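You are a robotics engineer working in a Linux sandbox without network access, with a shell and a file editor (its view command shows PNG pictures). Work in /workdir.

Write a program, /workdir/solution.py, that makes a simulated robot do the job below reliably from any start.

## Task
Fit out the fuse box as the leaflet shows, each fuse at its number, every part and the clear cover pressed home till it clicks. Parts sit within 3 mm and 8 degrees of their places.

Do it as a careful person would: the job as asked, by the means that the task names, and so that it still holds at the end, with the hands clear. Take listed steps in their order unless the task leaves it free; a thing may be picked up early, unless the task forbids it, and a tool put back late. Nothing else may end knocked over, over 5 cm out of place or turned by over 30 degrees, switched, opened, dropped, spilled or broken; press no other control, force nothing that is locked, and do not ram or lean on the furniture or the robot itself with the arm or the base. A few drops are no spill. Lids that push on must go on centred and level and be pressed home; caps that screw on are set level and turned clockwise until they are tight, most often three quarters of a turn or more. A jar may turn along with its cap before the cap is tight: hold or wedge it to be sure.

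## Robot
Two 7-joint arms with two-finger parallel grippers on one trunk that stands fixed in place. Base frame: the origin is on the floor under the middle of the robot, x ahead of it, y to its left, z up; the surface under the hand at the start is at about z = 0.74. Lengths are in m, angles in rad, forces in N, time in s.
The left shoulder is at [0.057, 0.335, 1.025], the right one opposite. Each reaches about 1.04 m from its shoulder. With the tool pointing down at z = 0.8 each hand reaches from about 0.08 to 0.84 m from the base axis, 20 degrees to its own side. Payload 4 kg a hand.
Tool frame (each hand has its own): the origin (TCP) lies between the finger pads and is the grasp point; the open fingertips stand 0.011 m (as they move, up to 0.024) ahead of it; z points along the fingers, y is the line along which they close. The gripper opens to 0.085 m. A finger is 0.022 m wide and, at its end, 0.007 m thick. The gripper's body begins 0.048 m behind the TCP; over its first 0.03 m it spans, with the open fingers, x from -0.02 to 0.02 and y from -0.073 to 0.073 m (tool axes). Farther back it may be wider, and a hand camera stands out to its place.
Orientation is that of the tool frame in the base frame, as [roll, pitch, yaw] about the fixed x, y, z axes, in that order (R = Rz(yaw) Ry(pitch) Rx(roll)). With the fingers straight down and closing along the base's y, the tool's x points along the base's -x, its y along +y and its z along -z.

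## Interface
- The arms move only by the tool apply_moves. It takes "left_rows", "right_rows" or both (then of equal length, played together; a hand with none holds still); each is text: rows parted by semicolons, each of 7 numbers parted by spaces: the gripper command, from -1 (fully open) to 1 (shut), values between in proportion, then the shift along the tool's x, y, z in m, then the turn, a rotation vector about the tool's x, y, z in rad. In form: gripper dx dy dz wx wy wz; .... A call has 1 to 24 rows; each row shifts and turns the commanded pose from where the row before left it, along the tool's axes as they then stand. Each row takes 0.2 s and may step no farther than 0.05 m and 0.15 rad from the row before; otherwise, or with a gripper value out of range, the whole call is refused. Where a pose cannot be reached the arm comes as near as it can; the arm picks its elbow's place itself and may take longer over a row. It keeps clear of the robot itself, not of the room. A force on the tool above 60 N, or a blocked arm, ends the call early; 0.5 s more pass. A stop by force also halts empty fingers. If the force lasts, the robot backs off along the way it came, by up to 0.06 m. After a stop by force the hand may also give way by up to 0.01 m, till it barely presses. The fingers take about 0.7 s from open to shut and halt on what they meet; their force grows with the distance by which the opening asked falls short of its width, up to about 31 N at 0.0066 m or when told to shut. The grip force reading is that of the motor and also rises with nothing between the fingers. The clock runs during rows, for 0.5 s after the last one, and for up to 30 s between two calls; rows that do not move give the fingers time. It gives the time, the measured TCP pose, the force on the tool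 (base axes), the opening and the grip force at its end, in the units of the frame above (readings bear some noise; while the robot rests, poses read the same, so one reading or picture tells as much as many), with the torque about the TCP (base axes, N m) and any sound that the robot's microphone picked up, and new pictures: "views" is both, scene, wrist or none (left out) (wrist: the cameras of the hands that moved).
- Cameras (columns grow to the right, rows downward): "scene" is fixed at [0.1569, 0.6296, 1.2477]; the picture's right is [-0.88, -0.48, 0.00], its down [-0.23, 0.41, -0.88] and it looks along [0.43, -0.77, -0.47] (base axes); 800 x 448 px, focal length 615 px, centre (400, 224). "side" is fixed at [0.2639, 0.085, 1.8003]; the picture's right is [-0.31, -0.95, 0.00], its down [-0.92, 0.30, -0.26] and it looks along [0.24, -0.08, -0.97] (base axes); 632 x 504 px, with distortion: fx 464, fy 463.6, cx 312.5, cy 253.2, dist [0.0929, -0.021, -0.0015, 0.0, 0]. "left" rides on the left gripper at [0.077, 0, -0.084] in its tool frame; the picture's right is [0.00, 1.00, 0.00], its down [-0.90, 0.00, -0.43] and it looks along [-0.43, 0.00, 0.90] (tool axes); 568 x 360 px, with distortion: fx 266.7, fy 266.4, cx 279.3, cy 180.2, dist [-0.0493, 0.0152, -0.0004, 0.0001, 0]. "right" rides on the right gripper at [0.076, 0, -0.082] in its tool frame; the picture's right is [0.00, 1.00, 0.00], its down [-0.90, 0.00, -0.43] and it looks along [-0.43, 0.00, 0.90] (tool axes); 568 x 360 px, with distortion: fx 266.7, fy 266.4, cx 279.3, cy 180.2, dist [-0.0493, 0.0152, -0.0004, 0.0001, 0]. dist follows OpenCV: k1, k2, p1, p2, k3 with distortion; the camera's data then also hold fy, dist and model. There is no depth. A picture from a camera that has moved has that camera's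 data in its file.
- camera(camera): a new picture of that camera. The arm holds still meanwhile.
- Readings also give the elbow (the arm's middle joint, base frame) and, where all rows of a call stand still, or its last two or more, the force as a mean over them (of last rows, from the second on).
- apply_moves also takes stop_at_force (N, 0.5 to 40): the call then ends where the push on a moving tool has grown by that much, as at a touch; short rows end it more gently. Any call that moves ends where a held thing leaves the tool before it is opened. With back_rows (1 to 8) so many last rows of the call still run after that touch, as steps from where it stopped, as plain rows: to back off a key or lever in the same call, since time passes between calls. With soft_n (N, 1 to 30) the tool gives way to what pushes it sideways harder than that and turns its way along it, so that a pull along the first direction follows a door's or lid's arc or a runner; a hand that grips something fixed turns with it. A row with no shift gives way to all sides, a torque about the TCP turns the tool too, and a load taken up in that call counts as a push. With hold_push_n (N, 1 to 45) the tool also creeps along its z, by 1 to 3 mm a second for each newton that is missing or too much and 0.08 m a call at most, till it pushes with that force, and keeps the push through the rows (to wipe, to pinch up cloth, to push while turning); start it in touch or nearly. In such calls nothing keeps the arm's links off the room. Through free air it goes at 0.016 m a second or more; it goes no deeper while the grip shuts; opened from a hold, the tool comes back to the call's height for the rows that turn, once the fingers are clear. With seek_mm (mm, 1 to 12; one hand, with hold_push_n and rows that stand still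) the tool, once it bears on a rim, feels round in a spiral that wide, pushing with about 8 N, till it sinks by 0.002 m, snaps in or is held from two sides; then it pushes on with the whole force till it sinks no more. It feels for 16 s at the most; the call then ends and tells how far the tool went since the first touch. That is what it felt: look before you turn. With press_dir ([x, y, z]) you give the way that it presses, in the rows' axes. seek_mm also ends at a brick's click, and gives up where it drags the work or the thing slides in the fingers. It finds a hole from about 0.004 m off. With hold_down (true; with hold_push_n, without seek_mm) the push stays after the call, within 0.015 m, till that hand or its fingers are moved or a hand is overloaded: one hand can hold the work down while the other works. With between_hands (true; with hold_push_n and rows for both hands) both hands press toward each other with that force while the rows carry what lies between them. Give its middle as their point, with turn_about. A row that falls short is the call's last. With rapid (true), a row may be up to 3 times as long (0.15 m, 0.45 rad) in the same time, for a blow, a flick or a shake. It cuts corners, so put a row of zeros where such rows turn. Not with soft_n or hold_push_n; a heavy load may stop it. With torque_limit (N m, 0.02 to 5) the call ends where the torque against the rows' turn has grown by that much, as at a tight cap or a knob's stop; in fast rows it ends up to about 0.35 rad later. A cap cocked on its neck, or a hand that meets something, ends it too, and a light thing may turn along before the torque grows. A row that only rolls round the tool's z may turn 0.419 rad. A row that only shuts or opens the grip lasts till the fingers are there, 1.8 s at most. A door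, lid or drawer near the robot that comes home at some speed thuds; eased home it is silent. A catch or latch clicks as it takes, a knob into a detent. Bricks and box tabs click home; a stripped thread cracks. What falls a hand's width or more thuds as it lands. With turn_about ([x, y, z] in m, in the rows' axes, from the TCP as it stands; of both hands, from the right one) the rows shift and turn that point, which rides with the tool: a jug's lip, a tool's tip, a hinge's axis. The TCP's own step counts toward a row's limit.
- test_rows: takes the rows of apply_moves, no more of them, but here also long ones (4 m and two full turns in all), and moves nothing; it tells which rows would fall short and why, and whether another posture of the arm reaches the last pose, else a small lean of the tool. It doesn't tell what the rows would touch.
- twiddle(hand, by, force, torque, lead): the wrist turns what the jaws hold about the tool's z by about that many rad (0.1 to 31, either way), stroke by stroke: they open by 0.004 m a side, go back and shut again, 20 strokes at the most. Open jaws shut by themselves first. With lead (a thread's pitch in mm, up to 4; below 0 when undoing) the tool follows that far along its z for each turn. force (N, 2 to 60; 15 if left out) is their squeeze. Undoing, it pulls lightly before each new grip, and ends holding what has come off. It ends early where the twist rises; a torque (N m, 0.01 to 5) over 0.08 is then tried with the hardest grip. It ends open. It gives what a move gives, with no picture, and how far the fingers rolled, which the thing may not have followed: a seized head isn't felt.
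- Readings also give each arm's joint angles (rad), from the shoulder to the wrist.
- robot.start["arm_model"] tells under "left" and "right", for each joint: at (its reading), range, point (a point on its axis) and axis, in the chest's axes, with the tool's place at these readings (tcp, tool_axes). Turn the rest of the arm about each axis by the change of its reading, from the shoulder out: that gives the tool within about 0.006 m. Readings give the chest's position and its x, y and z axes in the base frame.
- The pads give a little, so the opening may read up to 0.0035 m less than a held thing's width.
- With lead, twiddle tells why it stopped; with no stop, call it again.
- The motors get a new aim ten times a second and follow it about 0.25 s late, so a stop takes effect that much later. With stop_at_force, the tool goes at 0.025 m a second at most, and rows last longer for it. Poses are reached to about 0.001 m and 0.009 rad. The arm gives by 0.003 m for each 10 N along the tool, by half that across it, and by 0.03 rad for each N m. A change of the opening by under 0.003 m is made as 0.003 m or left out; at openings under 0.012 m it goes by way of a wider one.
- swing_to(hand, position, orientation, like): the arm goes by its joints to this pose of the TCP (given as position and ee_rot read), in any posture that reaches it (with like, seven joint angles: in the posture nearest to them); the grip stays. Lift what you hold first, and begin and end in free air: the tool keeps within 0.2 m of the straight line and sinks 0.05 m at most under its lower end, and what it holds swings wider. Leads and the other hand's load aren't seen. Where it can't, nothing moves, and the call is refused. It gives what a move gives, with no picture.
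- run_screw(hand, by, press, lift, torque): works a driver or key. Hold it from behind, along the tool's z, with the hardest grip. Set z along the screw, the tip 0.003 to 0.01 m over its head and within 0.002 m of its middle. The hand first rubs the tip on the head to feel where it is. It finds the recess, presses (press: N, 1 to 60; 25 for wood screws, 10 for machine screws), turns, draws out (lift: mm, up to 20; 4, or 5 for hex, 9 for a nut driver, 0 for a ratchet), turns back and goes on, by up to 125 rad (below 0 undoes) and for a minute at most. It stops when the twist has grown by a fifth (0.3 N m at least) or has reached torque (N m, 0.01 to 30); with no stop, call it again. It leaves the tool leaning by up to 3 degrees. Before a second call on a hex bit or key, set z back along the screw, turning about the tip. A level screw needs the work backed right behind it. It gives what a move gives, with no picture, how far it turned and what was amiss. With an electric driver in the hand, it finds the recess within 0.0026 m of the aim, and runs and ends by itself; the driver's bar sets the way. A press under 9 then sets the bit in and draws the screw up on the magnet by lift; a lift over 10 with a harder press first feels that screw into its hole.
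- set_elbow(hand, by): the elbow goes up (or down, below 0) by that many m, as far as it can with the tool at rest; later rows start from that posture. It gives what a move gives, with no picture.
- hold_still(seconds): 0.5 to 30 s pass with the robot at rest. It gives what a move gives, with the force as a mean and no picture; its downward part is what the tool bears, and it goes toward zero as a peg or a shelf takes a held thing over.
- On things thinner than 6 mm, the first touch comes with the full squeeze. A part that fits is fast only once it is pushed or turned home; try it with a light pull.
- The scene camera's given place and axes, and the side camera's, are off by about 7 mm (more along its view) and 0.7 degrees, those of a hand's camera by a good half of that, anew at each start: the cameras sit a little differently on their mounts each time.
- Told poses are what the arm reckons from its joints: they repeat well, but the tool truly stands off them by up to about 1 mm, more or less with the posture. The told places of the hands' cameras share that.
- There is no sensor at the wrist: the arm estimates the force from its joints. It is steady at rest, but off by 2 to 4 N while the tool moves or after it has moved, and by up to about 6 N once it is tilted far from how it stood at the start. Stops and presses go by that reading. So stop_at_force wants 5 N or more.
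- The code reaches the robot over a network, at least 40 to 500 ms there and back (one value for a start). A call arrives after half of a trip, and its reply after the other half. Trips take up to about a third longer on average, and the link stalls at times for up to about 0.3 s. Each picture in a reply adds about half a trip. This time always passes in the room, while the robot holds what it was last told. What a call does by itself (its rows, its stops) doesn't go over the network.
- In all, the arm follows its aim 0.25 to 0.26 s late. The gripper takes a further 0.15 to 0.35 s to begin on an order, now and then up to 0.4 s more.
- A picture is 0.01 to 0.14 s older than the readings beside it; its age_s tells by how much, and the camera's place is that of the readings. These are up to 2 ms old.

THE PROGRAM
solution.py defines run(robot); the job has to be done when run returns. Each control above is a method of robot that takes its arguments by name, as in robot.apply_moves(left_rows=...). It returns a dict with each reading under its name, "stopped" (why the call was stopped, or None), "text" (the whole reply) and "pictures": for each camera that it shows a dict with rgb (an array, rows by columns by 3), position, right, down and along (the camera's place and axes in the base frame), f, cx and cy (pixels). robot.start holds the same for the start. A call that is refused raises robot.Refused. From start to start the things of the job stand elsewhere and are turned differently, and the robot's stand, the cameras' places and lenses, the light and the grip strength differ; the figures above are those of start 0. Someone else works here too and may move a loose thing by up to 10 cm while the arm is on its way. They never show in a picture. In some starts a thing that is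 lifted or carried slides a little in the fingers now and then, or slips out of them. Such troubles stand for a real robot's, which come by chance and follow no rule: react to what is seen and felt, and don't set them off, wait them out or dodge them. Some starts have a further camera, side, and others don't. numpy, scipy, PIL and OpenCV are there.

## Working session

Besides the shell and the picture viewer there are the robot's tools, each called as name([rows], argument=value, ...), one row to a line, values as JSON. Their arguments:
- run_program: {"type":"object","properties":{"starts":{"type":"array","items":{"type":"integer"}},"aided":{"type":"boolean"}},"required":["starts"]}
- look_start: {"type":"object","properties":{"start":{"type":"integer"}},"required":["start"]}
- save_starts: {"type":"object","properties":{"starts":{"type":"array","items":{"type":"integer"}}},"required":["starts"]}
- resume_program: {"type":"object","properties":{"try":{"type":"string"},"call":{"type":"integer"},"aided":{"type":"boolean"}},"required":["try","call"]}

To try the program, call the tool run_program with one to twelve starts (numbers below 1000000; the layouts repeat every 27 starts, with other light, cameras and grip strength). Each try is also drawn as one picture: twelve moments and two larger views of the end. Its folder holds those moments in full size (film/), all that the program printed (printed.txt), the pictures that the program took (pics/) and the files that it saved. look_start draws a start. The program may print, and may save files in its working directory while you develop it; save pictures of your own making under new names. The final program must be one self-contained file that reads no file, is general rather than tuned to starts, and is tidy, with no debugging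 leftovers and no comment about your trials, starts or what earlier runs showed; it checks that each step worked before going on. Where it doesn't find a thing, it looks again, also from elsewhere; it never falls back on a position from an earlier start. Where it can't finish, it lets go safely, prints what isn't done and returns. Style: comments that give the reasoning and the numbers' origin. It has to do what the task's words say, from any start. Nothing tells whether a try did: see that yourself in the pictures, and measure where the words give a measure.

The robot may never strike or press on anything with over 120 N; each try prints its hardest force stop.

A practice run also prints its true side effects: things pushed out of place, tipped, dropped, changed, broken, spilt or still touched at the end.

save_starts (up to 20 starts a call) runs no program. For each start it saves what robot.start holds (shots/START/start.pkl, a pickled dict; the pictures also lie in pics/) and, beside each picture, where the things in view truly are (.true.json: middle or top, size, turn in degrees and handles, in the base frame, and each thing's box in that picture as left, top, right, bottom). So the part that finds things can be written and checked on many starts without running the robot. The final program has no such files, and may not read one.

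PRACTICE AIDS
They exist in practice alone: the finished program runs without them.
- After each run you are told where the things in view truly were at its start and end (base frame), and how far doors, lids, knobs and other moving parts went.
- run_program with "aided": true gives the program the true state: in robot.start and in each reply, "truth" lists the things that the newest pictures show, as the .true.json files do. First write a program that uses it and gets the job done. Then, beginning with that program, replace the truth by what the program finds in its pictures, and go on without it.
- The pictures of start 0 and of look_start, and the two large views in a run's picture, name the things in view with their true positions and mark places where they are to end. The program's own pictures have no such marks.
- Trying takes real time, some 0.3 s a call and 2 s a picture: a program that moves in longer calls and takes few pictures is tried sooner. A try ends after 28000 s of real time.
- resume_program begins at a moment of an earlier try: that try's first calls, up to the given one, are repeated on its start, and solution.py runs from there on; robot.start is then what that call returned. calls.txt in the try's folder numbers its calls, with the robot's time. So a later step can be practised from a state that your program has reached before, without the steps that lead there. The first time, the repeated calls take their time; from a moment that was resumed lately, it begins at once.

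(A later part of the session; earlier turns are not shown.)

```bash
cd /workdir && cat src/e_parts.py src/f_bench.py src/g_grips.py
```

```text
# ---------------------------------------------------------------- the parts

class Kind:
    """A kind of part, with sizes in mm as measured in close pictures. Its frame has the origin in
    the middle of the body, x along the width, y through the thickness and z away from the pins."""

    def __init__(self, name, colours, size, pins, grip):
        self.name, self.colours = name, colours
        self.size = np.array(size) * MM
        self.width, self.thickness, self.height = self.size
        self.body = Shape(np.eye(4), self.size / 2)
        pins = Shape.spans(*pins).moved(frame(-Z * self.height / 2)) if pins else Shape()
        self.shape = self.body + pins
        self.looks = [(self.body, colours, 0), (pins, METAL, 0)]      # what a camera sees: shape, colours, how much higher
        self.pin_length = -self.shape.corners()[:, 2].min() - self.height / 2
        self.radius = np.linalg.norm(self.shape.corners(), axis=1).max()
        self.grip = grip * MM       # how far above the body's foot the fingertips take it


def blades(inner, outer, length, rows=(0,)):
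    return [((side * inner, side * outer), (y - 0.6, y + 0.6), (-length, 0)) for side in (-1, 1) for y in rows]


FUSES = {amps: Kind(f"{colour} {amps} A fuse", {colour: 1, "white": 0.4}, (19.6, 5.6, 13.3), blades(1.7, 7.4, 6.7), 10.5)
         for amps, colour in {30: "green", 20: "yellow", 15: "blue", 10: "red", 5: "orange", 3: "purple"}.items()}
BLACK_RELAY, WHITE_RELAY = (Kind(f"{name} relay", {name: 1, "grey": grey}, (22, 15, 25.3),
                                 blades(2.1, 8, 7.7, (-4, 4)), 18) for name, grey in (("black", 0.45), ("white", 0.6)))
IGNITER = Kind("igniter", {"blue": 1}, (53.3, 24, 35.5), [((-14.5, 14.5), (-6, 6), (-11.5, 0))], 20)
DIODE = Kind("diode", {"brown": 1}, (18, 10.6, 17), blades(1.7, 7.2, 7), 12)
FLASHER = Kind("flasher", dict(white=1, grey=1, black=0.7), (28, 28, 33), blades(1.7, 9.1, 9), 20)
# Its can mirrors the wood, but for a band of 45 degrees to either side of the top. From any side that
# band looks like a thinner can (radius times sin 45), which lies a third of the radius higher.
FLASHER.looks = [(Can.spans(((-10.5, 10.5), (-10.5, 10.5), (-11.5, 16))), FLASHER.colours, 4 * MM),
                 (Can.spans(((-14, 14), (-14, 14), (16, 16.5))), NEUTRAL | dict(wood=0.5), 0),
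                 (Can.spans(((-14.5, 14.5), (-14.5, 14.5), (-16.5, -11.5))), dict(black=1, grey=0.3), 0),
                 (FLASHER.looks[1][0], METAL | dict(black=0.55, wood=0.35), 0)]
COVER = Kind("cover", dict(grey=1, white=1, blue=0.5), (31, 135, 27), [], 15)      # the blue plate shows through it
COVER.looks = [(Shape.spans(((-15.5, 15.5), (-67.5, 67.5), (12, 13.5))), COVER.colours, 0)]        # its walls hardly show
KINDS = [*FUSES.values(), BLACK_RELAY, WHITE_RELAY, FLASHER, IGNITER, DIODE, COVER]

# The ways to rest on a level top; where the pins point sideways, they point along y.
FLAT, UPRIGHT, HEAD_DOWN = frame(turn=X * np.pi / 2), np.eye(4), frame(turn=X * np.pi)
ON_EDGE = FLAT @ frame(turn=Z * np.pi / 2)
HALF_TURN = frame(turn=Z * np.pi)       # every part looks and fits the same after this
RANDOM = np.random.default_rng(0)


def resting(kind, rest, floor):
    """The pose of a part that rests that way on the floor. On a rack, an upright one has its pins in a slot."""
    bearing = kind.body if rest is UPRIGHT and floor > TABLE + 12 * MM else kind.shape
    return shifted(rest, Z * (floor - bearing.moved(rest).corners()[:, 2].min()))


class Sight:
    """The pixels of one view round a place, as rays, and how well each suits each piece of a part."""

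    def __init__(self, view, kind, middle, bench):
        pitch, reach = place(inverse(view.pose), middle)[2] / view.focal[0], 1.25 * kind.radius + 6 * MM
        stride = int(reach / pitch / 60) + 1
        columns, rows = (np.arange(max(at - reach / pitch, 0), min(at + reach / pitch, size), stride).astype(int)
                         for at, size in zip(view.pixels(middle), view.size))
        patch = np.ix_(rows, columns)
        self.eye, self.kind, self.rays = view.eye, kind, view.rays(grid(rows, columns)[:, ::-1])
        self.pixel_area = (stride * pitch) ** 2

        def depth(shape):
            return (shape.near(middle, 2 * reach) + view.fingers).depths(self.eye, self.rays).min(0)

        self.screen, self.suits = depth(bench.fixtures()), []
        for _, colours, _ in kind.looks:
            suit = 2 * cv2.GaussianBlur(view.shows(colours), (0, 0), 0.8)[patch].ravel() - 1
            # A colour that the fingers or a fixture could have given says nothing for the part.
            alike = np.isfinite(depth(bench.lookalikes(view, colours)))
            self.suits.append(np.where(alike, np.minimum(suit, 0), suit))

    def covered(self, poses, picks=slice(None), grown=0.0):
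        """For each piece of the part and each pose, the rays that meet this piece first."""
        rays = self.rays[picks]
        depths = np.array([shape.grown(grown).moved(shifted(poses, Z * lift)).depths(self.eye, rays)
                           .reshape(-1, len(shape.poses), len(rays)).min(1) for shape, _, lift in self.kind.looks])
        return (depths == depths.min(0)) & (depths < self.screen[picks])

    def scores(self, poses, picks=slice(None)):
        """The area that suits the part at each pose, less the area that doesn't."""
        return self.pixel_area * sum(hit @ suit[picks] for hit, suit in zip(self.covered(poses, picks), self.suits))

    def ranks(self, poses):
        """Like scores, but quicker: only a sample of the rays on which the poses differ is cast."""
        hits = self.covered(poses[:6])
        picks = np.flatnonzero((hits != hits[:, :1]).any((0, 1)))
        return max(1, len(picks) / 400) * self.scores(poses, RANDOM.permutation(np.r_[picks, 0])[:400])

    def contrast(self, pose):
        """The area of the body that is in sight, and how much better its colour suits there than
        in a band round it (1 at best)."""
        inside = self.covered(pose)[0, 0]
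        near, far = (self.covered(pose, grown=by * MM).any((0, 1)) for by in (2, 5))
        inner, outer = (self.suits[0][zone].sum() / max(zone.sum(), 1) for zone in (inside, far & ~near))
        return inside.sum() * self.pixel_area, (inner - outer) / 2


def polish(sights, pose, axes, spread, rounds, fault=lambda poses: 0):
    """Improves a pose by the cross-entropy method: random steps (mm and degrees, in the given axes,
    about the part's middle), of which the best set the next round's middle and spread."""
    pivot = frame(pose[:3, 3], turn_of(axes))

    def stepped(steps):
        return pivot @ frame(steps[..., :3], steps[..., 3:]) @ inverse(pivot) @ pose

    mean, scatter = np.zeros(6), np.diag((spread * np.repeat([MM, DEG], 3)) ** 2)
    for _ in range(rounds):
        steps = RANDOM.multivariate_normal(np.zeros(6), scatter, 24, method="eigh", check_valid="ignore")
        steps = np.stack([steps, -steps], 1).reshape(-1, 6)
        poses = stepped(mean + steps)
        best = steps[np.argsort(fault(poses) - sum(sight.ranks(poses) for sight in sights))[:10]]
        mean, scatter = mean + best.mean(0), 0.3 * scatter + 0.7 * best.T @ best / len(best)
    return stepped(mean)


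class Part:
    """A loose part near a place, with the pose that suits the three best views of it."""

    def __init__(self, kind, middle, views, bench, careful=False):
        self.kind, self.inspected = kind, careful
        self.views = sorted((view for view in views if view.faces(middle)), key=lambda view: view.rating(middle))[:3]
        sights = [Sight(view, kind, middle, bench) for view in self.views]
        fixtures = bench.fixtures().near(middle, 3 * kind.radius)

        def scores(poses):
            return sum(sight.scores(poses) for sight in sights)

        def merit(fit):
            # Nearly all parts lie flat, so another way of resting has to suit a twentieth better.
            return scores(fit[0])[0] * (1 if fit[2] is FLAT else 0.95)

        floor = 1 - fixtures.depths(np.r_[middle[:2], 1], -Z[None]).min()
        floors = {floor, bench.table} if floor > TABLE + 5 * MM else {floor}
        rests = [UPRIGHT] if kind is COVER else [FLAT, UPRIGHT, HEAD_DOWN] + [ON_EDGE] * (kind is not FLASHER)
        headings = frame(np.r_[middle[:2], 0], np.outer(np.arange(0, 180, 15) * DEG, Z))
        roll, shift, fits = 30 * (kind is FLASHER), 2 + 0.08 * kind.radius / MM, []
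        for rest, floor in itertools.product(rests, floors):
            pose = resting(kind, rest, floor)
            first = headings[sum(sight.ranks(headings @ pose) for sight in sights).argmax()]
            # The body's outline hardly tells which end has the pins, so all four ways get a chance.
            for quarter in range(4 if abs(rest[2, 2]) < 0.5 else 1):
                axes = first @ frame(turn=Z * quarter * np.pi / 2)
                spread = [shift, shift, 0, 0, roll * (rest is FLAT), 8]
                fits.append((polish(sights, axes @ pose, axes, spread, 4), rest is FLAT, rest))
        likely = sorted(fits, key=merit)[-4:]
        fits = [(polish(sights, pose, level_axes(pose), [0.8, 0.8, 0, 0, roll * flat / 2, 2], 8), flat, rest)
                for pose, flat, rest in likely[-2:]]
        self.pose, _, self.rest = max(fits, key=merit)
        self.crowded = kind.shape.gaps(self.pose, (RACKS + HARDWARE).moved(bench.box))[0] < 3 * MM
        if self.crowded and len(sights) > 1 and careful:
            # It may lean on what it touches. It can neither sink into that nor float above it.
            slotless = (TABLE_TOP + HARDWARE).moved(bench.box).near(middle, 3 * kind.radius)

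            def fault(poses):
                sunk = -np.minimum(kind.body.gaps(poses, fixtures), kind.shape.gaps(poses, slotless))
                afloat = kind.shape.gaps(poses, fixtures)
                return len(sights) * kind.radius * (1.5 * np.maximum(sunk - MM, 0) + 0.7 * np.maximum(afloat - MM, 0))

            poses = np.array([polish(sights, shifted(pose, 3 * MM * Z), np.eye(4), [2, 2, 2.5, 18, 18, 8], 16, fault)
                              for pose, _, _ in likely + fits])
            worth = scores(poses) - fault(poses)
            if worth.max() > 1.03 * (scores(self.pose) - fault(self.pose))[0]:
                self.pose, self.rest = poses[worth.argmax()], None
        if kind is FLASHER and careful:
            self.find_roll(sights)
        self.score = scores(self.pose)[0] / len(sights)
        self.area, self.quality = self.standing_out(sights)

    def find_roll(self, sights):
        """Turns the flasher about its axis till its blades fit. Each view may be shifted a little by itself."""
        shifts = frame(grid(*[(-0.7 * MM, 0, 0.7 * MM)] * 2, [0]))
        foot = place(self.pose, -Z * self.kind.height / 2)
        for rolls in (np.arange(-90, 90, 10), np.arange(-12, 13, 2)):
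            poses, total = self.pose @ frame(turn=np.outer(rolls * DEG, Z)), 0
            for sight in sights:
                picks = np.linalg.norm(np.cross(unit(sight.rays), foot - sight.eye), axis=1) < 15 * MM
                if picks.any():
                    total = total + np.max([sight.scores(shift @ poses, picks) for shift in shifts], 0)
            self.pose = poses[np.convolve(np.pad(total, 1, "edge"), (1, 2, 1), "valid").argmax()]

    def standing_out(self, sights):
        areas, contrasts = np.transpose([sight.contrast(self.pose) for sight in sights])
        return areas.max(), areas @ contrasts / max(areas.sum(), 1e-9)

    def track(self, view, bench):
        """Trims the pose to a new close view. Gives whether the part lies as was thought."""
        sight, before = Sight(view, self.kind, self.middle, bench), self.pose
        self.pose = polish([sight], before, np.eye(4), [1.5, 1.5, 0, 0, 0, 3], 10)
        distance, angle = apart(before, self.pose)
        if distance > 6 * MM or angle > 12 * DEG or self.standing_out([sight])[1] < 0.45:
            return False
        if self.inspected or self.kind is COVER:
            return True
        # Seen from afar, the wrong side may have been taken for the one with the pins.
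        turned = frame(self.middle, np.outer((1, 2, 3), Z * np.pi / 2)) @ shifted(self.pose, -self.middle)
        rivals = np.array([polish([sight], pose, np.eye(4), [1.5, 1.5, 0, 0, 0, 1], 4) for pose in turned])
        sights = [sight] + [Sight(earlier, self.kind, self.middle, bench) for earlier in self.views]
        own, *others = sum(sight.scores(np.r_[[self.pose], rivals]) for sight in sights)
        return own > 0.98 * max(others)

    @property
    def middle(self):
        return self.pose[:3, 3]

    def shape(self):
        return self.kind.shape.moved(self.pose)


def level_axes(pose):
    """Level axes whose y points the way of the part's pins or, if it stands, of its own y."""
    way = -pose[:3, 2] if abs(pose[2, 2]) < 0.9 else pose[:3, 1]
    return frame(turn=Z * np.arctan2(-way[0], way[1]))


# ---------------------------------------------------------------- the bench

LEAFLET_WIDTH, LEAFLET_HEIGHT, LEAFLET_LEAN = 0.424, 0.30, 25 * DEG


class Bench:
    """All that is known of the table: the box with its fixtures, the leaflet and the loose parts."""

    def __init__(self, box):
        self.box, self.table = box, box[2, 3] - BOX_HEIGHT
        self.leaflet, self.loose = Shape(), []
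        self.seated = []        # (kind, pose)

    def furniture(self):
        """All that stays in place on the table."""
        return sum((kind.body.moved(pose) for kind, pose in self.seated), (HARDWARE + RACKS).moved(self.box)) + self.leaflet

    def fixtures(self):
        return self.furniture() + TABLE_TOP.moved(self.box)

    def clutter(self, but=None):
        return sum((part.shape() for part in self.loose if part is not but), Shape())

    def lookalikes(self, view, colours):
        """The known things that may show one of these colours."""
        known = [((HOUSING + BOLTS + CABLE).moved(self.box), NEUTRAL), (PLATE.moved(self.box), NEUTRAL | dict(blue=1))]
        known += [(kind.body.moved(pose), kind.colours | NEUTRAL) for kind, pose in self.seated]
        alike = sum((shape for shape, shown in known if set(shown) & set(colours)), Shape())
        return (alike + view.fingers + self.leaflet).grown(1.2 * MM)

    def find_leaflet(self, views):
        """Finds its lower edge: the longest straight line behind the box where wood gives way to paper."""
        xs, ys = np.arange(self.box[0, 3] + 0.125, 1.05, 2 * MM), np.arange(-0.7, 0.7, 4 * MM)
        points = []
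        for view in views:
            wood, paper = (view.plan(view.shows(names), frame(Z * TABLE), xs, ys) > 0.5
                           for names in (dict(wood=1), dict(white=1, grey=1)))
            rows, columns = np.nonzero(wood[:-4] & paper[2:-2] & paper[4:])
            edge = np.c_[xs[rows + 1], ys[columns], np.full(len(rows), TABLE)]
            points.append(edge[view.sees(edge)])
        points, lines = np.concatenate(points), []
        for yaw in np.arange(-30, 30, 0.5) * DEG:
            local = place(frame(turn=-Z * yaw), points)
            counts, bounds = np.histogram(local[:, 0], np.arange(0.3, 1.4, 4 * MM))
            lines.append((counts.max(), yaw, local[np.abs(local[:, 0] - bounds[counts.argmax()] - 2 * MM) < 4 * MM]))
        count, yaw, line = max(lines, key=lambda entry: entry[0])
        if count < 50:
            return False
        # Of the points on that line, those of the leaflet are the most that its width can span.
        along = np.sort(line[:, 1])
        ends = np.searchsorted(along, along + LEAFLET_WIDTH + 4 * MM)
        first = (ends - np.arange(len(along))).argmax()
        a, b = along[first], along[ends[first] - 1]
        foot = frame(turn=Z * yaw) @ frame((np.median(line[:, 0]), (a + b) / 2, TABLE))
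        half = max(LEAFLET_WIDTH - (b - a) / 2, LEAFLET_WIDTH / 2) + 3 * MM
        # It stands like a tent, so all that is behind its face counts as solid.
        face = foot @ frame(turn=Y * LEAFLET_LEAN) @ frame((0.11, 0, LEAFLET_HEIGHT / 2))
        self.leaflet = Shape(face, (0.11, half, LEAFLET_HEIGHT / 2))
        return True

    def blobs(self, view):
        """(kind, place) for each patch in the view that has a kind's colour, about its size and wood round it."""
        pitch = 2 * MM
        xs, ys = (np.arange(-0.3, 0.3, pitch) + at for at in view.eye[:2])
        points = np.stack(np.meshgrid(xs, ys, TABLE, indexing="ij"), -1)[:, :, 0]
        spots = np.float32(view.pixels(points))
        inside = ((spots > 1) & (spots < view.size - 2)).all(-1)
        wood = cv2.remap(view.shows(dict(wood=1)), spots, None, cv2.INTER_LINEAR) * inside
        for kind in KINDS:
            colour = cv2.remap(view.shows(kind.colours), spots, None, cv2.INTER_LINEAR) * inside
            shown = colour > 0.3
            colour[shown] *= ~self.lookalikes(view, kind.colours).grown(MM).hides(points[shown], view.eye)
            core = np.ones((int(kind.size.min() * 0.45 / pitch) + 1,) * 2)
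            _, labels, stats, centres = cv2.connectedComponentsWithStats(
                cv2.morphologyEx(np.uint8(colour > 0.42), cv2.MORPH_OPEN, core))
            faces = np.prod(kind.size) / kind.size
            areas = stats[:, cv2.CC_STAT_AREA] * pitch ** 2
            least = faces.max() if kind is COVER or kind is FLASHER else faces.min()
            for label in np.flatnonzero((0.35 * least < areas) & (areas < 2 * faces.sum())):
                patch = labels == label
                near, far = (cv2.dilate(np.uint8(patch), np.ones((size, size))) for size in (5, 15))
                if colour[patch].mean() - 2 * colour[far > near].mean() < 0.45 or wood[far > near].mean() < 0.2:
                    continue
                column, row = centres[label]
                ray = np.array([[xs[0] + row * pitch, ys[0] + column * pitch, TABLE]]) - view.eye
                raised = self.fixtures().moved(frame(Z * max(kind.size.min() / 2, 5 * MM)))
                middle = view.eye + ray[0] * raised.depths(view.eye, ray).min()
                if view.faces(middle):
                    yield kind, middle, view.rating(middle)

    def notice(self, views, but=None):
        """Brings the list of loose parts up to date with these views."""
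        for part in [part for part in self.loose if part is not but]:
            sights = [Sight(view, part.kind, part.middle, self) for view in views if view.faces(part.middle)]
            area, quality = part.standing_out(sights) if sights else (0, 1)
            if area > 0.6 * part.area and quality < 0.4:
                self.loose.remove(part)
        found = []
        for kind, middle, _ in sorted((blob for view in views for blob in self.blobs(view)), key=lambda b: b[2]):
            known = self.loose + [part for part in found if part.kind is kind and part.quality > 0.55]
            if not any(part.shape().near(middle, 4 * MM).poses.size for part in known):
                found.append(Part(kind, middle, views, self))
        # Where two guesses claim one patch, the one that explains more of it wins.
        for part in sorted(found, key=lambda part: -part.score):
            if part.quality > 0.55 and part.kind.body.gaps(part.pose, self.clutter())[0] > -3 * MM:
                self.loose.append(part)


# ---------------------------------------------------------------- ways to grip

# The parts lie on their sides and go in upright. The hand can lean about 60 degrees with its camera
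# on top before it meets the table, so it picks at 60 and is left with 30 for putting in.
SEATING_LEAN = 30 * DEG
BACK_OFF = frame(-Z * 0.055)        # from here the grasp point is in the middle of the hand's picture
SIDE_ROOM = 6 * MM                  # between each open finger and the part


def seating_grip(kind):
    """The tool's pose in the frame of a part that is to be put in. For a part that lies with its y
    axis down, one corner of each fingertip is on the table."""
    tool = pointing_down((0, 0, 0), np.pi / 2, 0 if kind is COVER else SEATING_LEAN)
    corner = np.array([0, PAD_HALF_WIDTH if kind is COVER else kind.thickness / 2, kind.grip - kind.height / 2])
    return shifted(tool, corner - place(tool, (-PAD_HALF_WIDTH, 0, tip_reach(kind.width))))


def ready_pose(kind, middle, axes):
    """A part's pose as seating_grip wants it, from its middle and its level axes."""
    return frame(middle) @ axes @ (UPRIGHT if kind is COVER else FLAT @ HALF_TURN)


def cant(kind, poses):
    """How far each pose is tilted from lying flat or, for the cover, from standing."""
    up = poses[..., 2, :3]
    level = up[..., 2] if kind is COVER else np.hypot(up[..., 0], up[..., 1]) if kind is FLASHER else np.abs(up[..., 1])
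    return np.arccos(np.clip(level, -1, 1))


def laying_leans(kind, held):
    """(cost, lean) for the two best leans of the hand for putting down what it holds like this.
    A part that is let go within 45 degrees of flat topples flat."""
    leans = np.arange(-60, 46, 2.5)
    cants = cant(kind, frame(turn=np.outer(np.pi - leans * DEG, Y)) @ held) / DEG
    costs = np.where(cants < 45, cants / 10, 7) + np.abs(leans) / 30
    gentle = np.where(np.abs(leans) <= max(0, abs(leans[costs.argmin()]) - 20), costs, np.inf)
    return [(costs[k], leans[k] * DEG) for k in {costs.argmin(), gentle.argmin()}]


def fetching_grips(part, hand, obstacles):
    """(cost, tool pose, opening) for each direction from which the hand can get hold of the part."""
    kind, pose = part.kind, part.pose
    if kind is FLASHER:     # it is round, so any level line across it will do
        pose = pose @ frame(turn=Z * np.arctan2(-pose[2, 0], pose[2, 1]))
    corners, body = place(pose, kind.shape.corners()), place(pose, grid(*[np.linspace(-0.42, 0.42, 7)] * 3) * kind.size)
    near, grips = obstacles.near(part.middle, 0.3), []
    for axis, flip, lean, tilt in itertools.product(range(3), (-1, 1), (0, -20, 20, -40, 40), (0, -12, 12, -24, 24)):
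        across = flip * pose[:3, axis]
        if abs(across[2]) > 0.65 or np.ptp(corners @ across) > FULL_OPENING - 3 * SIDE_ROOM:
            continue
        down, square = unit(across * across[2] - Z), frame(part.middle)
        square[:3, :3] = np.transpose([np.cross(across, down), across, down])
        square = square @ frame(turn=Y * lean * DEG)
        tool = square @ frame(turn=X * tilt * DEG)
        if not hand.in_reach(tool, 0.004):
            continue
        spans, width = place(inverse(tool), corners)[:, 1], np.ptp(corners @ across)
        # The fingertips go down to just above the body's lowest point, or less far; a tall part
        # is taken by its top 20 mm.
        tips = place(tool, grid((-PAD_HALF_WIDTH, PAD_HALF_WIDTH), (-width / 2 - 5 * MM, width / 2 + 5 * MM), [0]))
        low, high = np.sort(kind.body.moved(pose).corners()[:, 2])[[0, -1]]
        asides, lifts = grid(np.array([0, -4, 4, -8, 8, -11, 11]) * MM, np.array([0.8, 2, 4, 7]) * MM).T
        depths = (max(low, high - 0.02) + lifts - tips[:, 2].min() - asides * tool[2, 0]) / tool[2, 2]
        middle = np.full(len(asides), (spans.min() + spans.max()) / 2)
        tools = tool @ frame(np.c_[asides, middle, depths - tip_reach(width)])
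        # A good grip has much of the body between the pads, and evenly about its middle.
        x, _, z = place(inverse(tool), body).T
        inside = (np.abs(x - asides[:, None]) < PAD_HALF_WIDTH) & (z < depths[:, None])
        shares = inside.mean(1) * max(1, np.ptp(x) / 0.03)
        costs = 4 * (1 - np.minimum(shares, 1)) + np.abs(inside @ x) / np.maximum(inside.sum(1), 1) / (4 * MM)
        costs[shares < (0.6 if axis == 2 else 0.25)] = np.inf
        best = (np.inf,)
        for room, narrow in ((SIDE_ROOM, 0), (3.5 * MM, 0.7), (2 * MM, 2)):
            opening = np.ptp(spans) + 2 * room
            shape = finger_shape(opening, width) + HAND_BODY
            gaps = np.minimum.reduce([shape.gaps(tools @ frame(-Z * back), near, 4 * MM) for back in (0, 0.02, 0.055)])
            total = np.where(gaps > 0, costs + narrow + (4 - gaps / MM) * 0.7, np.inf)
            best = min(best, (total.min(), tools[total.argmin()], opening), key=lambda grip: grip[0])
            if gaps[costs.argmin()] >= 4 * MM:
                break
        if np.isfinite(best[0]):
            # The squeeze turns the part square to the pads, which undoes the tilt.
            after = min(laying_leans(kind, inverse(square) @ pose))[0]
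            grips.append((best[0] + after + abs(lean) / 60 + abs(tilt) / 8 + (axis == 2), *best[1:]))
    return grips
```

```bash
cd /workdir && cat src/h_work.py
```

```text
# ---------------------------------------------------------------- the job

# The leaflet's steps in order: what goes in, the middle of its socket's top, and how far above
# that the part's foot is when it is home (mm).
STEPS = [*zip((BLACK_RELAY, WHITE_RELAY, WHITE_RELAY, BLACK_RELAY), RELAY_SOCKETS, [-4.4] * 4),
         (FLASHER, FLASHER_SLOT, 0.7), (IGNITER, IGNITER_SOCKET, 2), (DIODE, DIODE_SLOT, 2),
         *zip((FUSES[amps] for amps in (30, 15, 10, 5, 20, 10, 3, 15)), FUSE_SLOTS, [0.7] * 8),
         (COVER, (0, 0, 0), -6.5)]
ATTEMPTS = 8


class Fitter:
    """Does the job. Either hand fetches a part and lays it in front of the box with its pins to the
    left; the right hand picks it up from there and puts it in."""

    def __init__(self, robot):
        self.left, self.right = self.hands = Hand(robot, "left"), Hand(robot, "right")
        self.bench = None
        self.last_seen = {}         # for each kind, where a search begins

    # ------------------------------------------------------------ getting about

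    def obstacles(self, hand, but=None):
        other = self.right if hand is self.left else self.left
        unknown = Shape.spans(((150, 1200), (-900, 900), (700, 800)))     # nothing loose is 60 mm tall
        known = unknown if self.bench is None else self.bench.fixtures() + self.bench.clutter(but)
        return known + other.shape().moved(other.pose)

    def hands_for(self, point):
        """Both hands, the better one for this point first. The right one does all that it reaches with ease."""
        easy = np.linalg.norm((point - self.right.shoulder)[:2]) < 0.62
        return (self.right, self.left) if easy or point[1] < 0 else (self.left, self.right)

    def arrive(self, hand, goal, then=()):
        """Brings the hand to the goal, with the other one out of the way. Gives whether it could."""
        if not hand.in_reach(np.array([goal, *then])).all():
            return False
        for other in self.hands:
            if other is not hand and not other.at(other.rest):
                other.park(self.obstacles(other))
        obstacles = self.obstacles(hand)
        return hand.shape().gaps(goal, obstacles)[0] > 2 * MM and hand.reach(goal, obstacles, then)

    def first_reached(self, hand, options):
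        """Tries the options, each a goal and the poses after it, and again with the arm untwisted."""
        for _ in range(2):
            for number, (goal, *then) in enumerate(options):
                if self.arrive(hand, goal, then):
                    return number
            hand.park(self.obstacles(hand))
        return None

    # ------------------------------------------------------------ looking

    def view_of(self, hand, target, distance, yaw, lean):
        """A picture of the target from that side (degrees, for the right hand; mirrored for the left), or None."""
        goal = looking_at(target, distance, -hand.side * yaw * DEG, lean * DEG)
        return hand.look() if self.arrive(hand, goal) else None

    def find_box(self):
        """Finds the box, and with it calibrates both cameras."""
        for hand in self.hands:
            hand.park(self.obstacles(hand))
        for x, y in grid((0.58, 0.43, 0.7), (-0.05, 0.15, -0.25)):
            view = self.view_of(self.right, np.array([x, y, TABLE]), 0.32, -180, -30)
            match, box = spot_box(view) if view else (0, None)
            if match > 0.45:        # the box matches by 0.55 to 0.7, anything else by 0.35 at most
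                break
        else:
            return False
        rough = frame(np.r_[box[:2, 3], TABLE + BOX_HEIGHT], turn_of(box))
        for hand in (self.right, self.left):
            views = []
            for distance in (0.19, 0.24):
                for yaw, lean in ((-270, 20), (-270, -10), (-180, -25), (-180, -50), (-90, -45), (-90, -10), (0, -5)):
                    view = self.view_of(hand, place(rough, (0.035, -0.04, 0)), distance, yaw, lean)
                    views += [view] if view else []
                box = calibrate(hand, views, rough)
                if box is not None:
                    break
                hand.park(self.obstacles(hand))
            else:
                return False
            self.bench = self.bench or Bench(box)
            rough = frame(np.r_[box[:2, 3], TABLE + BOX_HEIGHT], turn_of(box))
            hand.bias = box[:3, 3] - self.bench.box[:3, 3]
            hand.read(hand.reply)
        return True

    def survey_view(self, spot, again=False):
        """A picture from 0.3 m above the spot, by the hand on that side; the second time from elsewhere."""
        hand = self.hands_for(np.r_[spot, TABLE])[0]
        sides = [(-180, -22), (-180, -40), (-90, -25)] if spot[0] > 0.5 else [(-90, -25), (0, -20), (-180, -10)]
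        for yaw, lean in sides[again:]:
            view = self.view_of(hand, np.r_[spot, TABLE], 0.3, yaw, lean)
            if view:
                return [view]
        return []

    def survey(self):
        """Finds the leaflet and the loose parts."""
        views = []
        for spot in ((0.58, 0.12), (0.75, 0.12), (0.75, 0.36), (0.58, 0.36), (0.4, 0.36), (0.4, 0.12), (0.4, -0.1), (0.4, -0.33),
                     (0.4, -0.56), (0.58, -0.56), (0.75, -0.56), (0.75, -0.33), (0.58, -0.33), (0.58, -0.1), (0.75, -0.1)):
            views += self.survey_view(spot)
        self.bench.find_leaflet(views)
        self.bench.notice(views)

    def locate(self, kind):
        """A loose part of this kind, searched for if none is known."""
        spots = grid((0.36, 0.48, 0.6, 0.74), np.arange(-0.6, 0.5, 0.2))
        last = self.last_seen.get(kind, self.bench.box[:3, 3])[:2]
        spots = [last, *spots[np.linalg.norm(spots - last, axis=1).argsort()]]
        for again, spot in itertools.product((False, True), spots):
            parts = [part for part in self.bench.loose if part.kind is kind]
            if parts:
                return min(parts, key=lambda part: np.linalg.norm(part.middle[:2] - last) - part.quality)
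            self.bench.notice(self.survey_view(spot, again))
        return None

    def inspect(self, part):
        """Fits the part anew to close views from three sides. Gives it, or None where it is gone."""
        middle, views = part.middle, []
        hand = self.hands_for(middle)[0]
        sides = [*grid(np.arange(-315, 1, 45), (10, -55)), (-180, -25), (-90, -25), (-180, -45), (-135, -40), (-225, -40)]
        goals = [looking_at(middle, 0.18, yaw * DEG, lean * DEG) for yaw, lean in sides]
        fixtures = self.bench.fixtures() + self.bench.clutter(part)
        goals = [goal for goal in goals if not fixtures.hides(middle[None] + 2 * MM * Z, (goal @ CAMERA)[:3, 3])[0]]

        if part.kind is FLASHER:        # its blades show from that end and from the sides only
            goals = [goal for goal in goals if (goal @ CAMERA)[:3, 2] @ part.pose[:3, 2] > -0.25]

        def likeness(goal):
            # The first view is to face the pins, each further one to differ from those before.
            sight = (goal @ CAMERA)[:3, 2]
            alike = max((sight @ view.pose[:3, 2] for view in views), default=-sight @ part.pose[:3, 2])
            return alike + 0.03 * apart(goal, hand.pose)[1]

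        while goals and len(views) < 3:
            if self.arrive(hand, goals.pop(np.argmin([likeness(goal) for goal in goals]))):
                views.append(hand.look())
        self.bench.loose.remove(part)
        self.last_seen[part.kind] = middle
        if views:
            part = Part(part.kind, middle, views, self.bench, careful=True)
            if part.quality > 0.55 and np.linalg.norm(part.middle - middle) < part.kind.radius:
                self.bench.loose.append(part)
                return part
            self.bench.notice(views)
        return None

    # ------------------------------------------------------------ picking up and putting down

    def approach(self, hand, part, grips):
        """Brings the open hand before the first of the grips that it can reach, and looks at the part
        from there. Gives that grip, as the part now lies."""
        hand.asked = grips[0][1]
        number = self.first_reached(hand, [(tool @ BACK_OFF, tool) for tool, _ in grips])
        if number is None:
            return None
        tool, opening = grips[number]
        hand.move(tool @ BACK_OFF, opening=opening)
        view, before = hand.look(), part.pose
        if not part.track(view, self.bench):
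            part.pose, part.rest, part.inspected = before, None, False
            raise Setback("it does not lie as was thought")
        self.bench.notice([view], part)        # its neighbours may have been moved
        return part.pose @ inverse(before) @ tool

    def grip(self, hand, part):
        """Shuts the fingers on the part and checks that they hold it. Notes how it sits in them."""
        hand.move(opening=0)
        pose = inverse(hand.pose) @ part.pose
        axis = pose[1, :3] * (1, 1, 0) if part.kind is FLASHER and abs(pose[1, 2]) < 0.7 else np.eye(3)[np.abs(pose[1, :3]).argmax()]
        across = pose[:3, :3] @ unit(axis) * np.sign(pose[1, :3] @ axis)
        pose = frame(pose[:3, 3], np.cross(across, Y)) @ frame(turn=turn_of(pose))
        spans = place(pose, part.kind.shape.corners())[:, 1]
        width = part.kind.width if part.kind is FLASHER and not axis[2] else np.ptp(spans)
        if not -3.5 * MM < hand.opening - width < 2.5 * MM:
            hand.move(opening=max(width, hand.opening) + SIDE_ROOM)
            part.rest, part.inspected = None, False
            raise Setback("the fingers did not close on it as planned")
        hand.kind, hand.held = part.kind, shifted(pose, -Y * (spans.min() + spans.max()) / 2)
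        self.bench.loose.remove(part)
        self.last_seen[part.kind] = part.middle

    def let_go(self, hand, rise):
        hand.kind = hand.held = None
        hand.move(opening=hand.opening + 2 * 4 * MM)
        hand.rise(rise)

    def fetch(self, part):
        """Takes the part wherever it lies and lays it ready for the right hand."""
        for hand in self.hands_for(part.middle):
            obstacles = self.bench.clutter(part) + self.bench.furniture()
            grips = sorted(fetching_grips(part, hand, obstacles), key=lambda grip: grip[0] + RANDOM.uniform(0, 0.3))
            tool = self.approach(hand, part, [grip[1:] for grip in grips[:16]]) if grips else None
            if tool is not None:
                break
        else:
            part.inspected = False
            raise Setback("no hand can get at it")
        hand.move(tool @ frame(-Z * 0.015))
        hand.move(tool, stop_at_force=7)
        self.grip(hand, part)
        hand.rise(0.045)
        self.lay_down(hand)

    def stages(self, kind):
        """(cost, pose) of the free places before the box where the right hand could pick up such a part."""
        hand = self.right
        x, y, heading = grid(np.arange(-0.21, -0.1, 0.02), np.arange(-0.24, 0.22, 0.03), (0, -20, 20)).T
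        height = (kind.height if kind is COVER else kind.thickness) / 2
        axes = self.bench.box @ frame(np.c_[x, y, np.full(len(x), height - BOX_HEIGHT)], np.outer(heading * DEG, Z))
        poses = axes @ ready_pose(kind, (0, 0, 0), np.eye(4))
        tools = poses @ seating_grip(kind)
        things = self.bench.clutter() + self.bench.furniture()
        shape = finger_shape(kind.width + 2 * SIDE_ROOM, kind.width) + HAND_BODY
        room = np.minimum(shape.gaps(tools, things, 0.02), kind.shape.gaps(poses, things, 0.045) - 0.025)
        costs = (np.hypot(axes[:, 0, 3] - 0.42, axes[:, 1, 3] - 0.05) * 8 + np.abs(heading) / 40 + (0.02 - room) * 100
                 + RANDOM.uniform(0, 0.3, len(x)))
        return [(costs[k], axes[k]) for k in costs.argsort() if room[k] > 3 * MM and hand.in_reach(tools[k], 0.04)]

    def lay_down(self, hand):
        """Lays the held part on a free place, and looks how it came to lie."""
        kind, shape, options = hand.kind, hand.shape(), []
        for (cost, stage), (effort, lean), turn in itertools.product(self.stages(kind)[:8], laying_leans(kind, hand.held),
                                                                     (0, -90, 90, 180)):
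            tool = pointing_down((0, 0, 0), 0, lean)
            pose = tool @ hand.held
            tool = stage @ frame(turn=Z * turn * DEG) @ inverse(frame(pose[:3, 3]) @ level_axes(pose)) @ tool
            bearing = finger_shape(hand.opening) + kind.shape.moved(hand.held)
            low = bearing.moved(tool).corners()[:, 2].min()
            if kind is FLASHER and cant(kind, pose) < 10 * DEG:
                low = min(finger_shape(hand.opening).moved(tool).corners()[:, 2].min(), stage[2, 3] - kind.width / 2)
            tool = shifted(tool, Z * (self.bench.table - low))
            options.append((cost + effort + 5 * (turn != 0), tool))
        things = self.bench.clutter() + self.bench.furniture()
        tools = [tool for _, tool in sorted(options, key=lambda option: option[0])
                 if hand.in_reach(tool) and shape.gaps(tool, things)[0] > 8 * MM][:24]
        number = self.first_reached(hand, [(shifted(tool, Z * 0.03), tool) for tool in tools])
        if number is None:
            raise Setback("there is no place to put it down")
        hand.move(shifted(tools[number], Z * 0.008))
        hand.move(shifted(tools[number], -Z * MM), step=4 * MM, stop_at_force=5)
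        self.last_seen[kind] = (hand.pose @ hand.held)[:3, 3]
        self.let_go(hand, 0.055)
        self.bench.notice([hand.look()])

    def pick(self, part):
        """Takes the part in the seating grip. Gives False, and leaves it, where it doesn't lie ready for that."""
        hand, kind = self.right, part.kind
        if part.rest is not (UPRIGHT if kind is COVER else FLAT) or part.crowded:
            return False
        axes = level_axes(part.pose)
        axes = axes @ HALF_TURN if kind is COVER and axes[1, 1] < 0 else axes
        tool, opening = ready_pose(kind, part.middle, axes) @ seating_grip(kind), kind.width + 2 * SIDE_ROOM
        things = self.bench.clutter(part) + self.bench.furniture()
        room = (finger_shape(opening, kind.width) + HAND_BODY).gaps([tool, tool @ BACK_OFF], things).min()
        if axes[1, 1] < 0.6 or room < 2 * MM or not hand.in_reach(tool, 0.02):
            return False
        tool = self.approach(hand, part, [(tool, opening)])
        if tool is None:
            return False
        hand.move(shifted(tool, Z * 6 * MM))
        if kind is COVER:
            hand.move(tool)
        else:
            # The table gives the height more exactly than the arm's reckoning does, so the fingertips rest on it.
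            for _ in range(3):      # friction in the joints may pass for a touch
                hand.move(shifted(tool, -Z * 5 * MM), step=1.5 * MM, stop_at_force=6)
                if hand.pose[2, 3] < tool[2, 3] + 2 * MM:
                    break
        self.grip(hand, part)
        if kind is not COVER:
            corner = place(hand.pose, (-PAD_HALF_WIDTH, 0, tip_reach(kind.width)))
            pose = hand.pose @ hand.held
            hand.held = inverse(hand.pose) @ shifted(pose, Z * (corner[2] + kind.thickness / 2 - pose[2, 3]))
        hand.rise(0.045)
        hand.look()
        return True

    # ------------------------------------------------------------ putting in

    def insert(self, home):
        """Puts the held part into its socket, as far as the grip allows. Gives whether it clicked."""
        hand, kind = self.right, self.right.kind
        travel = 22 * MM if kind is COVER else kind.pin_length
        # Of the two ways round, the one with the camera to the right and toward the robot comes first.
        tools = sorted((pose @ inverse(hand.held) for pose in (home, home @ HALF_TURN)), key=lambda tool: tool[:2, 0].sum())
        tools = [tool for tool in tools if HAND_BODY.gaps(tool, self.obstacles(hand))[0] > MM]
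        back = np.array([self.bench.box[0, 3] - 0.11 - home[0, 3], 0, travel + 0.035])
        number = self.first_reached(hand, [(shifted(tool, back), tool) for tool in tools])
        if number is None:
            raise Setback("the arm cannot reach the socket")
        tool = tools[number]
        hand.look()
        if not self.arrive(hand, shifted(tool, Z * (travel + 0.025)), [tool]):
            raise Setback("the arm cannot reach the socket")

        def turned(pose, angle):
            return frame(home[:3, 3], Z * angle * DEG) @ shifted(pose, -home[:3, 3])

        def is_in():
            return hand.pose[2, 3] < tool[2, 3] + 2.5 * MM

        for aside in (0, 1.5, -1.5):
            aim = shifted(tool, np.array([-1.2, aside, 0]) * MM)
            hand.move(shifted(aim, Z * (travel + 2.5 * MM)), step=0.01)
            hand.move(shifted(aim, Z * (travel + 2.5 * MM)))
            hand.look()
            clicked = hand.push(14)
            for turn in (0, 4, 4, -12, -4) if kind is FLASHER else (0,):
                if not clicked and not is_in():
                    clicked = hand.push(14, *[shifted(turned(hand.pose, turn), X * x * MM) for x in (-2.5, 2.5, 0)])
            if not clicked and hand.pose[2, 3] < tool[2, 3] + travel / 2:
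                clicked = hand.push(24)
            if clicked or is_in():
                return clicked
            hand.look()
            hand.move(shifted(aim, Z * (travel + 0.015)))
        hand.move(shifted(tool, Z * back[2]), shifted(tool, back))
        raise Setback("it does not go in")

    def press(self, kind, home, clicked):
        """Presses on the part's top with the shut fingertips. Gives whether it clicked, and how far the top is above home."""
        hand = self.right
        tool = pointing_down(place(home, Z * kind.height / 2) + Z * (tip_reach(0) - 1.4 * MM), turn_of(self.bench.box)[2] + np.pi / 2)
        hand.asked = 0
        hand.move(*sweep(hand.pose, shifted(tool, Z * 0.025)))
        hand.move(shifted(tool, Z * 0.008))
        clicked = hand.push(16) or clicked or hand.push(30)
        height = hand.pose[2, 3] - tool[2, 3]
        hand.rise(0.055)
        return clicked, height

    def seat(self, kind, home):
        """One attempt at getting a part of this kind home. Gives whether it is done."""
        for _ in range(5):
            part = self.locate(kind)
            if part is None:
                raise Setback("it is not to be found")
            if not part.inspected and (part.crowded or kind is FLASHER or part.rest is not (UPRIGHT if kind is COVER else FLAT)):
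                part = self.inspect(part)
            if part and self.pick(part):
                break
            if part:
                self.fetch(part)
        else:
            raise Setback("it will not lie ready")
        clicked = self.insert(home)
        self.let_go(self.right, kind.height + 8 * MM)
        pressed, height = self.press(kind, home, clicked)
        print(f"{kind.name}: clicked {clicked} {pressed}, height {height / MM:.1f}")
        self.bench.seated.append((kind, home))
        return True

    def recover(self):
        """Empties the hands and brings them clear of the work."""
        for hand in self.hands:
            if hand.pose[2, 3] < 0.83:
                hand.rise(0.04)
            if hand.kind:
                self.lay_down(hand)

    def fit_out(self, steps=STEPS):
        """Does the leaflet's steps in order. Gives the names of the parts that are not in."""
        missing = []
        for kind, socket, foot in steps:
            home = self.bench.box @ frame(np.array(socket) * MM + Z * (foot * MM + kind.height / 2))
            for _ in range(ATTEMPTS):
                try:
                    self.recover()
                    if self.seat(kind, home):
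                        break
                except Setback as setback:
                    print(f"{kind.name}: {setback}")
                    if setback.place is not None:
                        self.last_seen[kind] = setback.place
            else:
                missing.append(kind.name)
        return missing


def run(robot):
    fitter = Fitter(robot)
    if fitter.find_box():
        fitter.survey()
        missing = fitter.fit_out()
        print("Not fitted: " + ", ".join(missing) if missing else "All parts are fitted.")
    else:
        print("Nothing is fitted: the fuse box was not found.")
    for hand in fitter.hands:
        hand.park(fitter.obstacles(hand))
```

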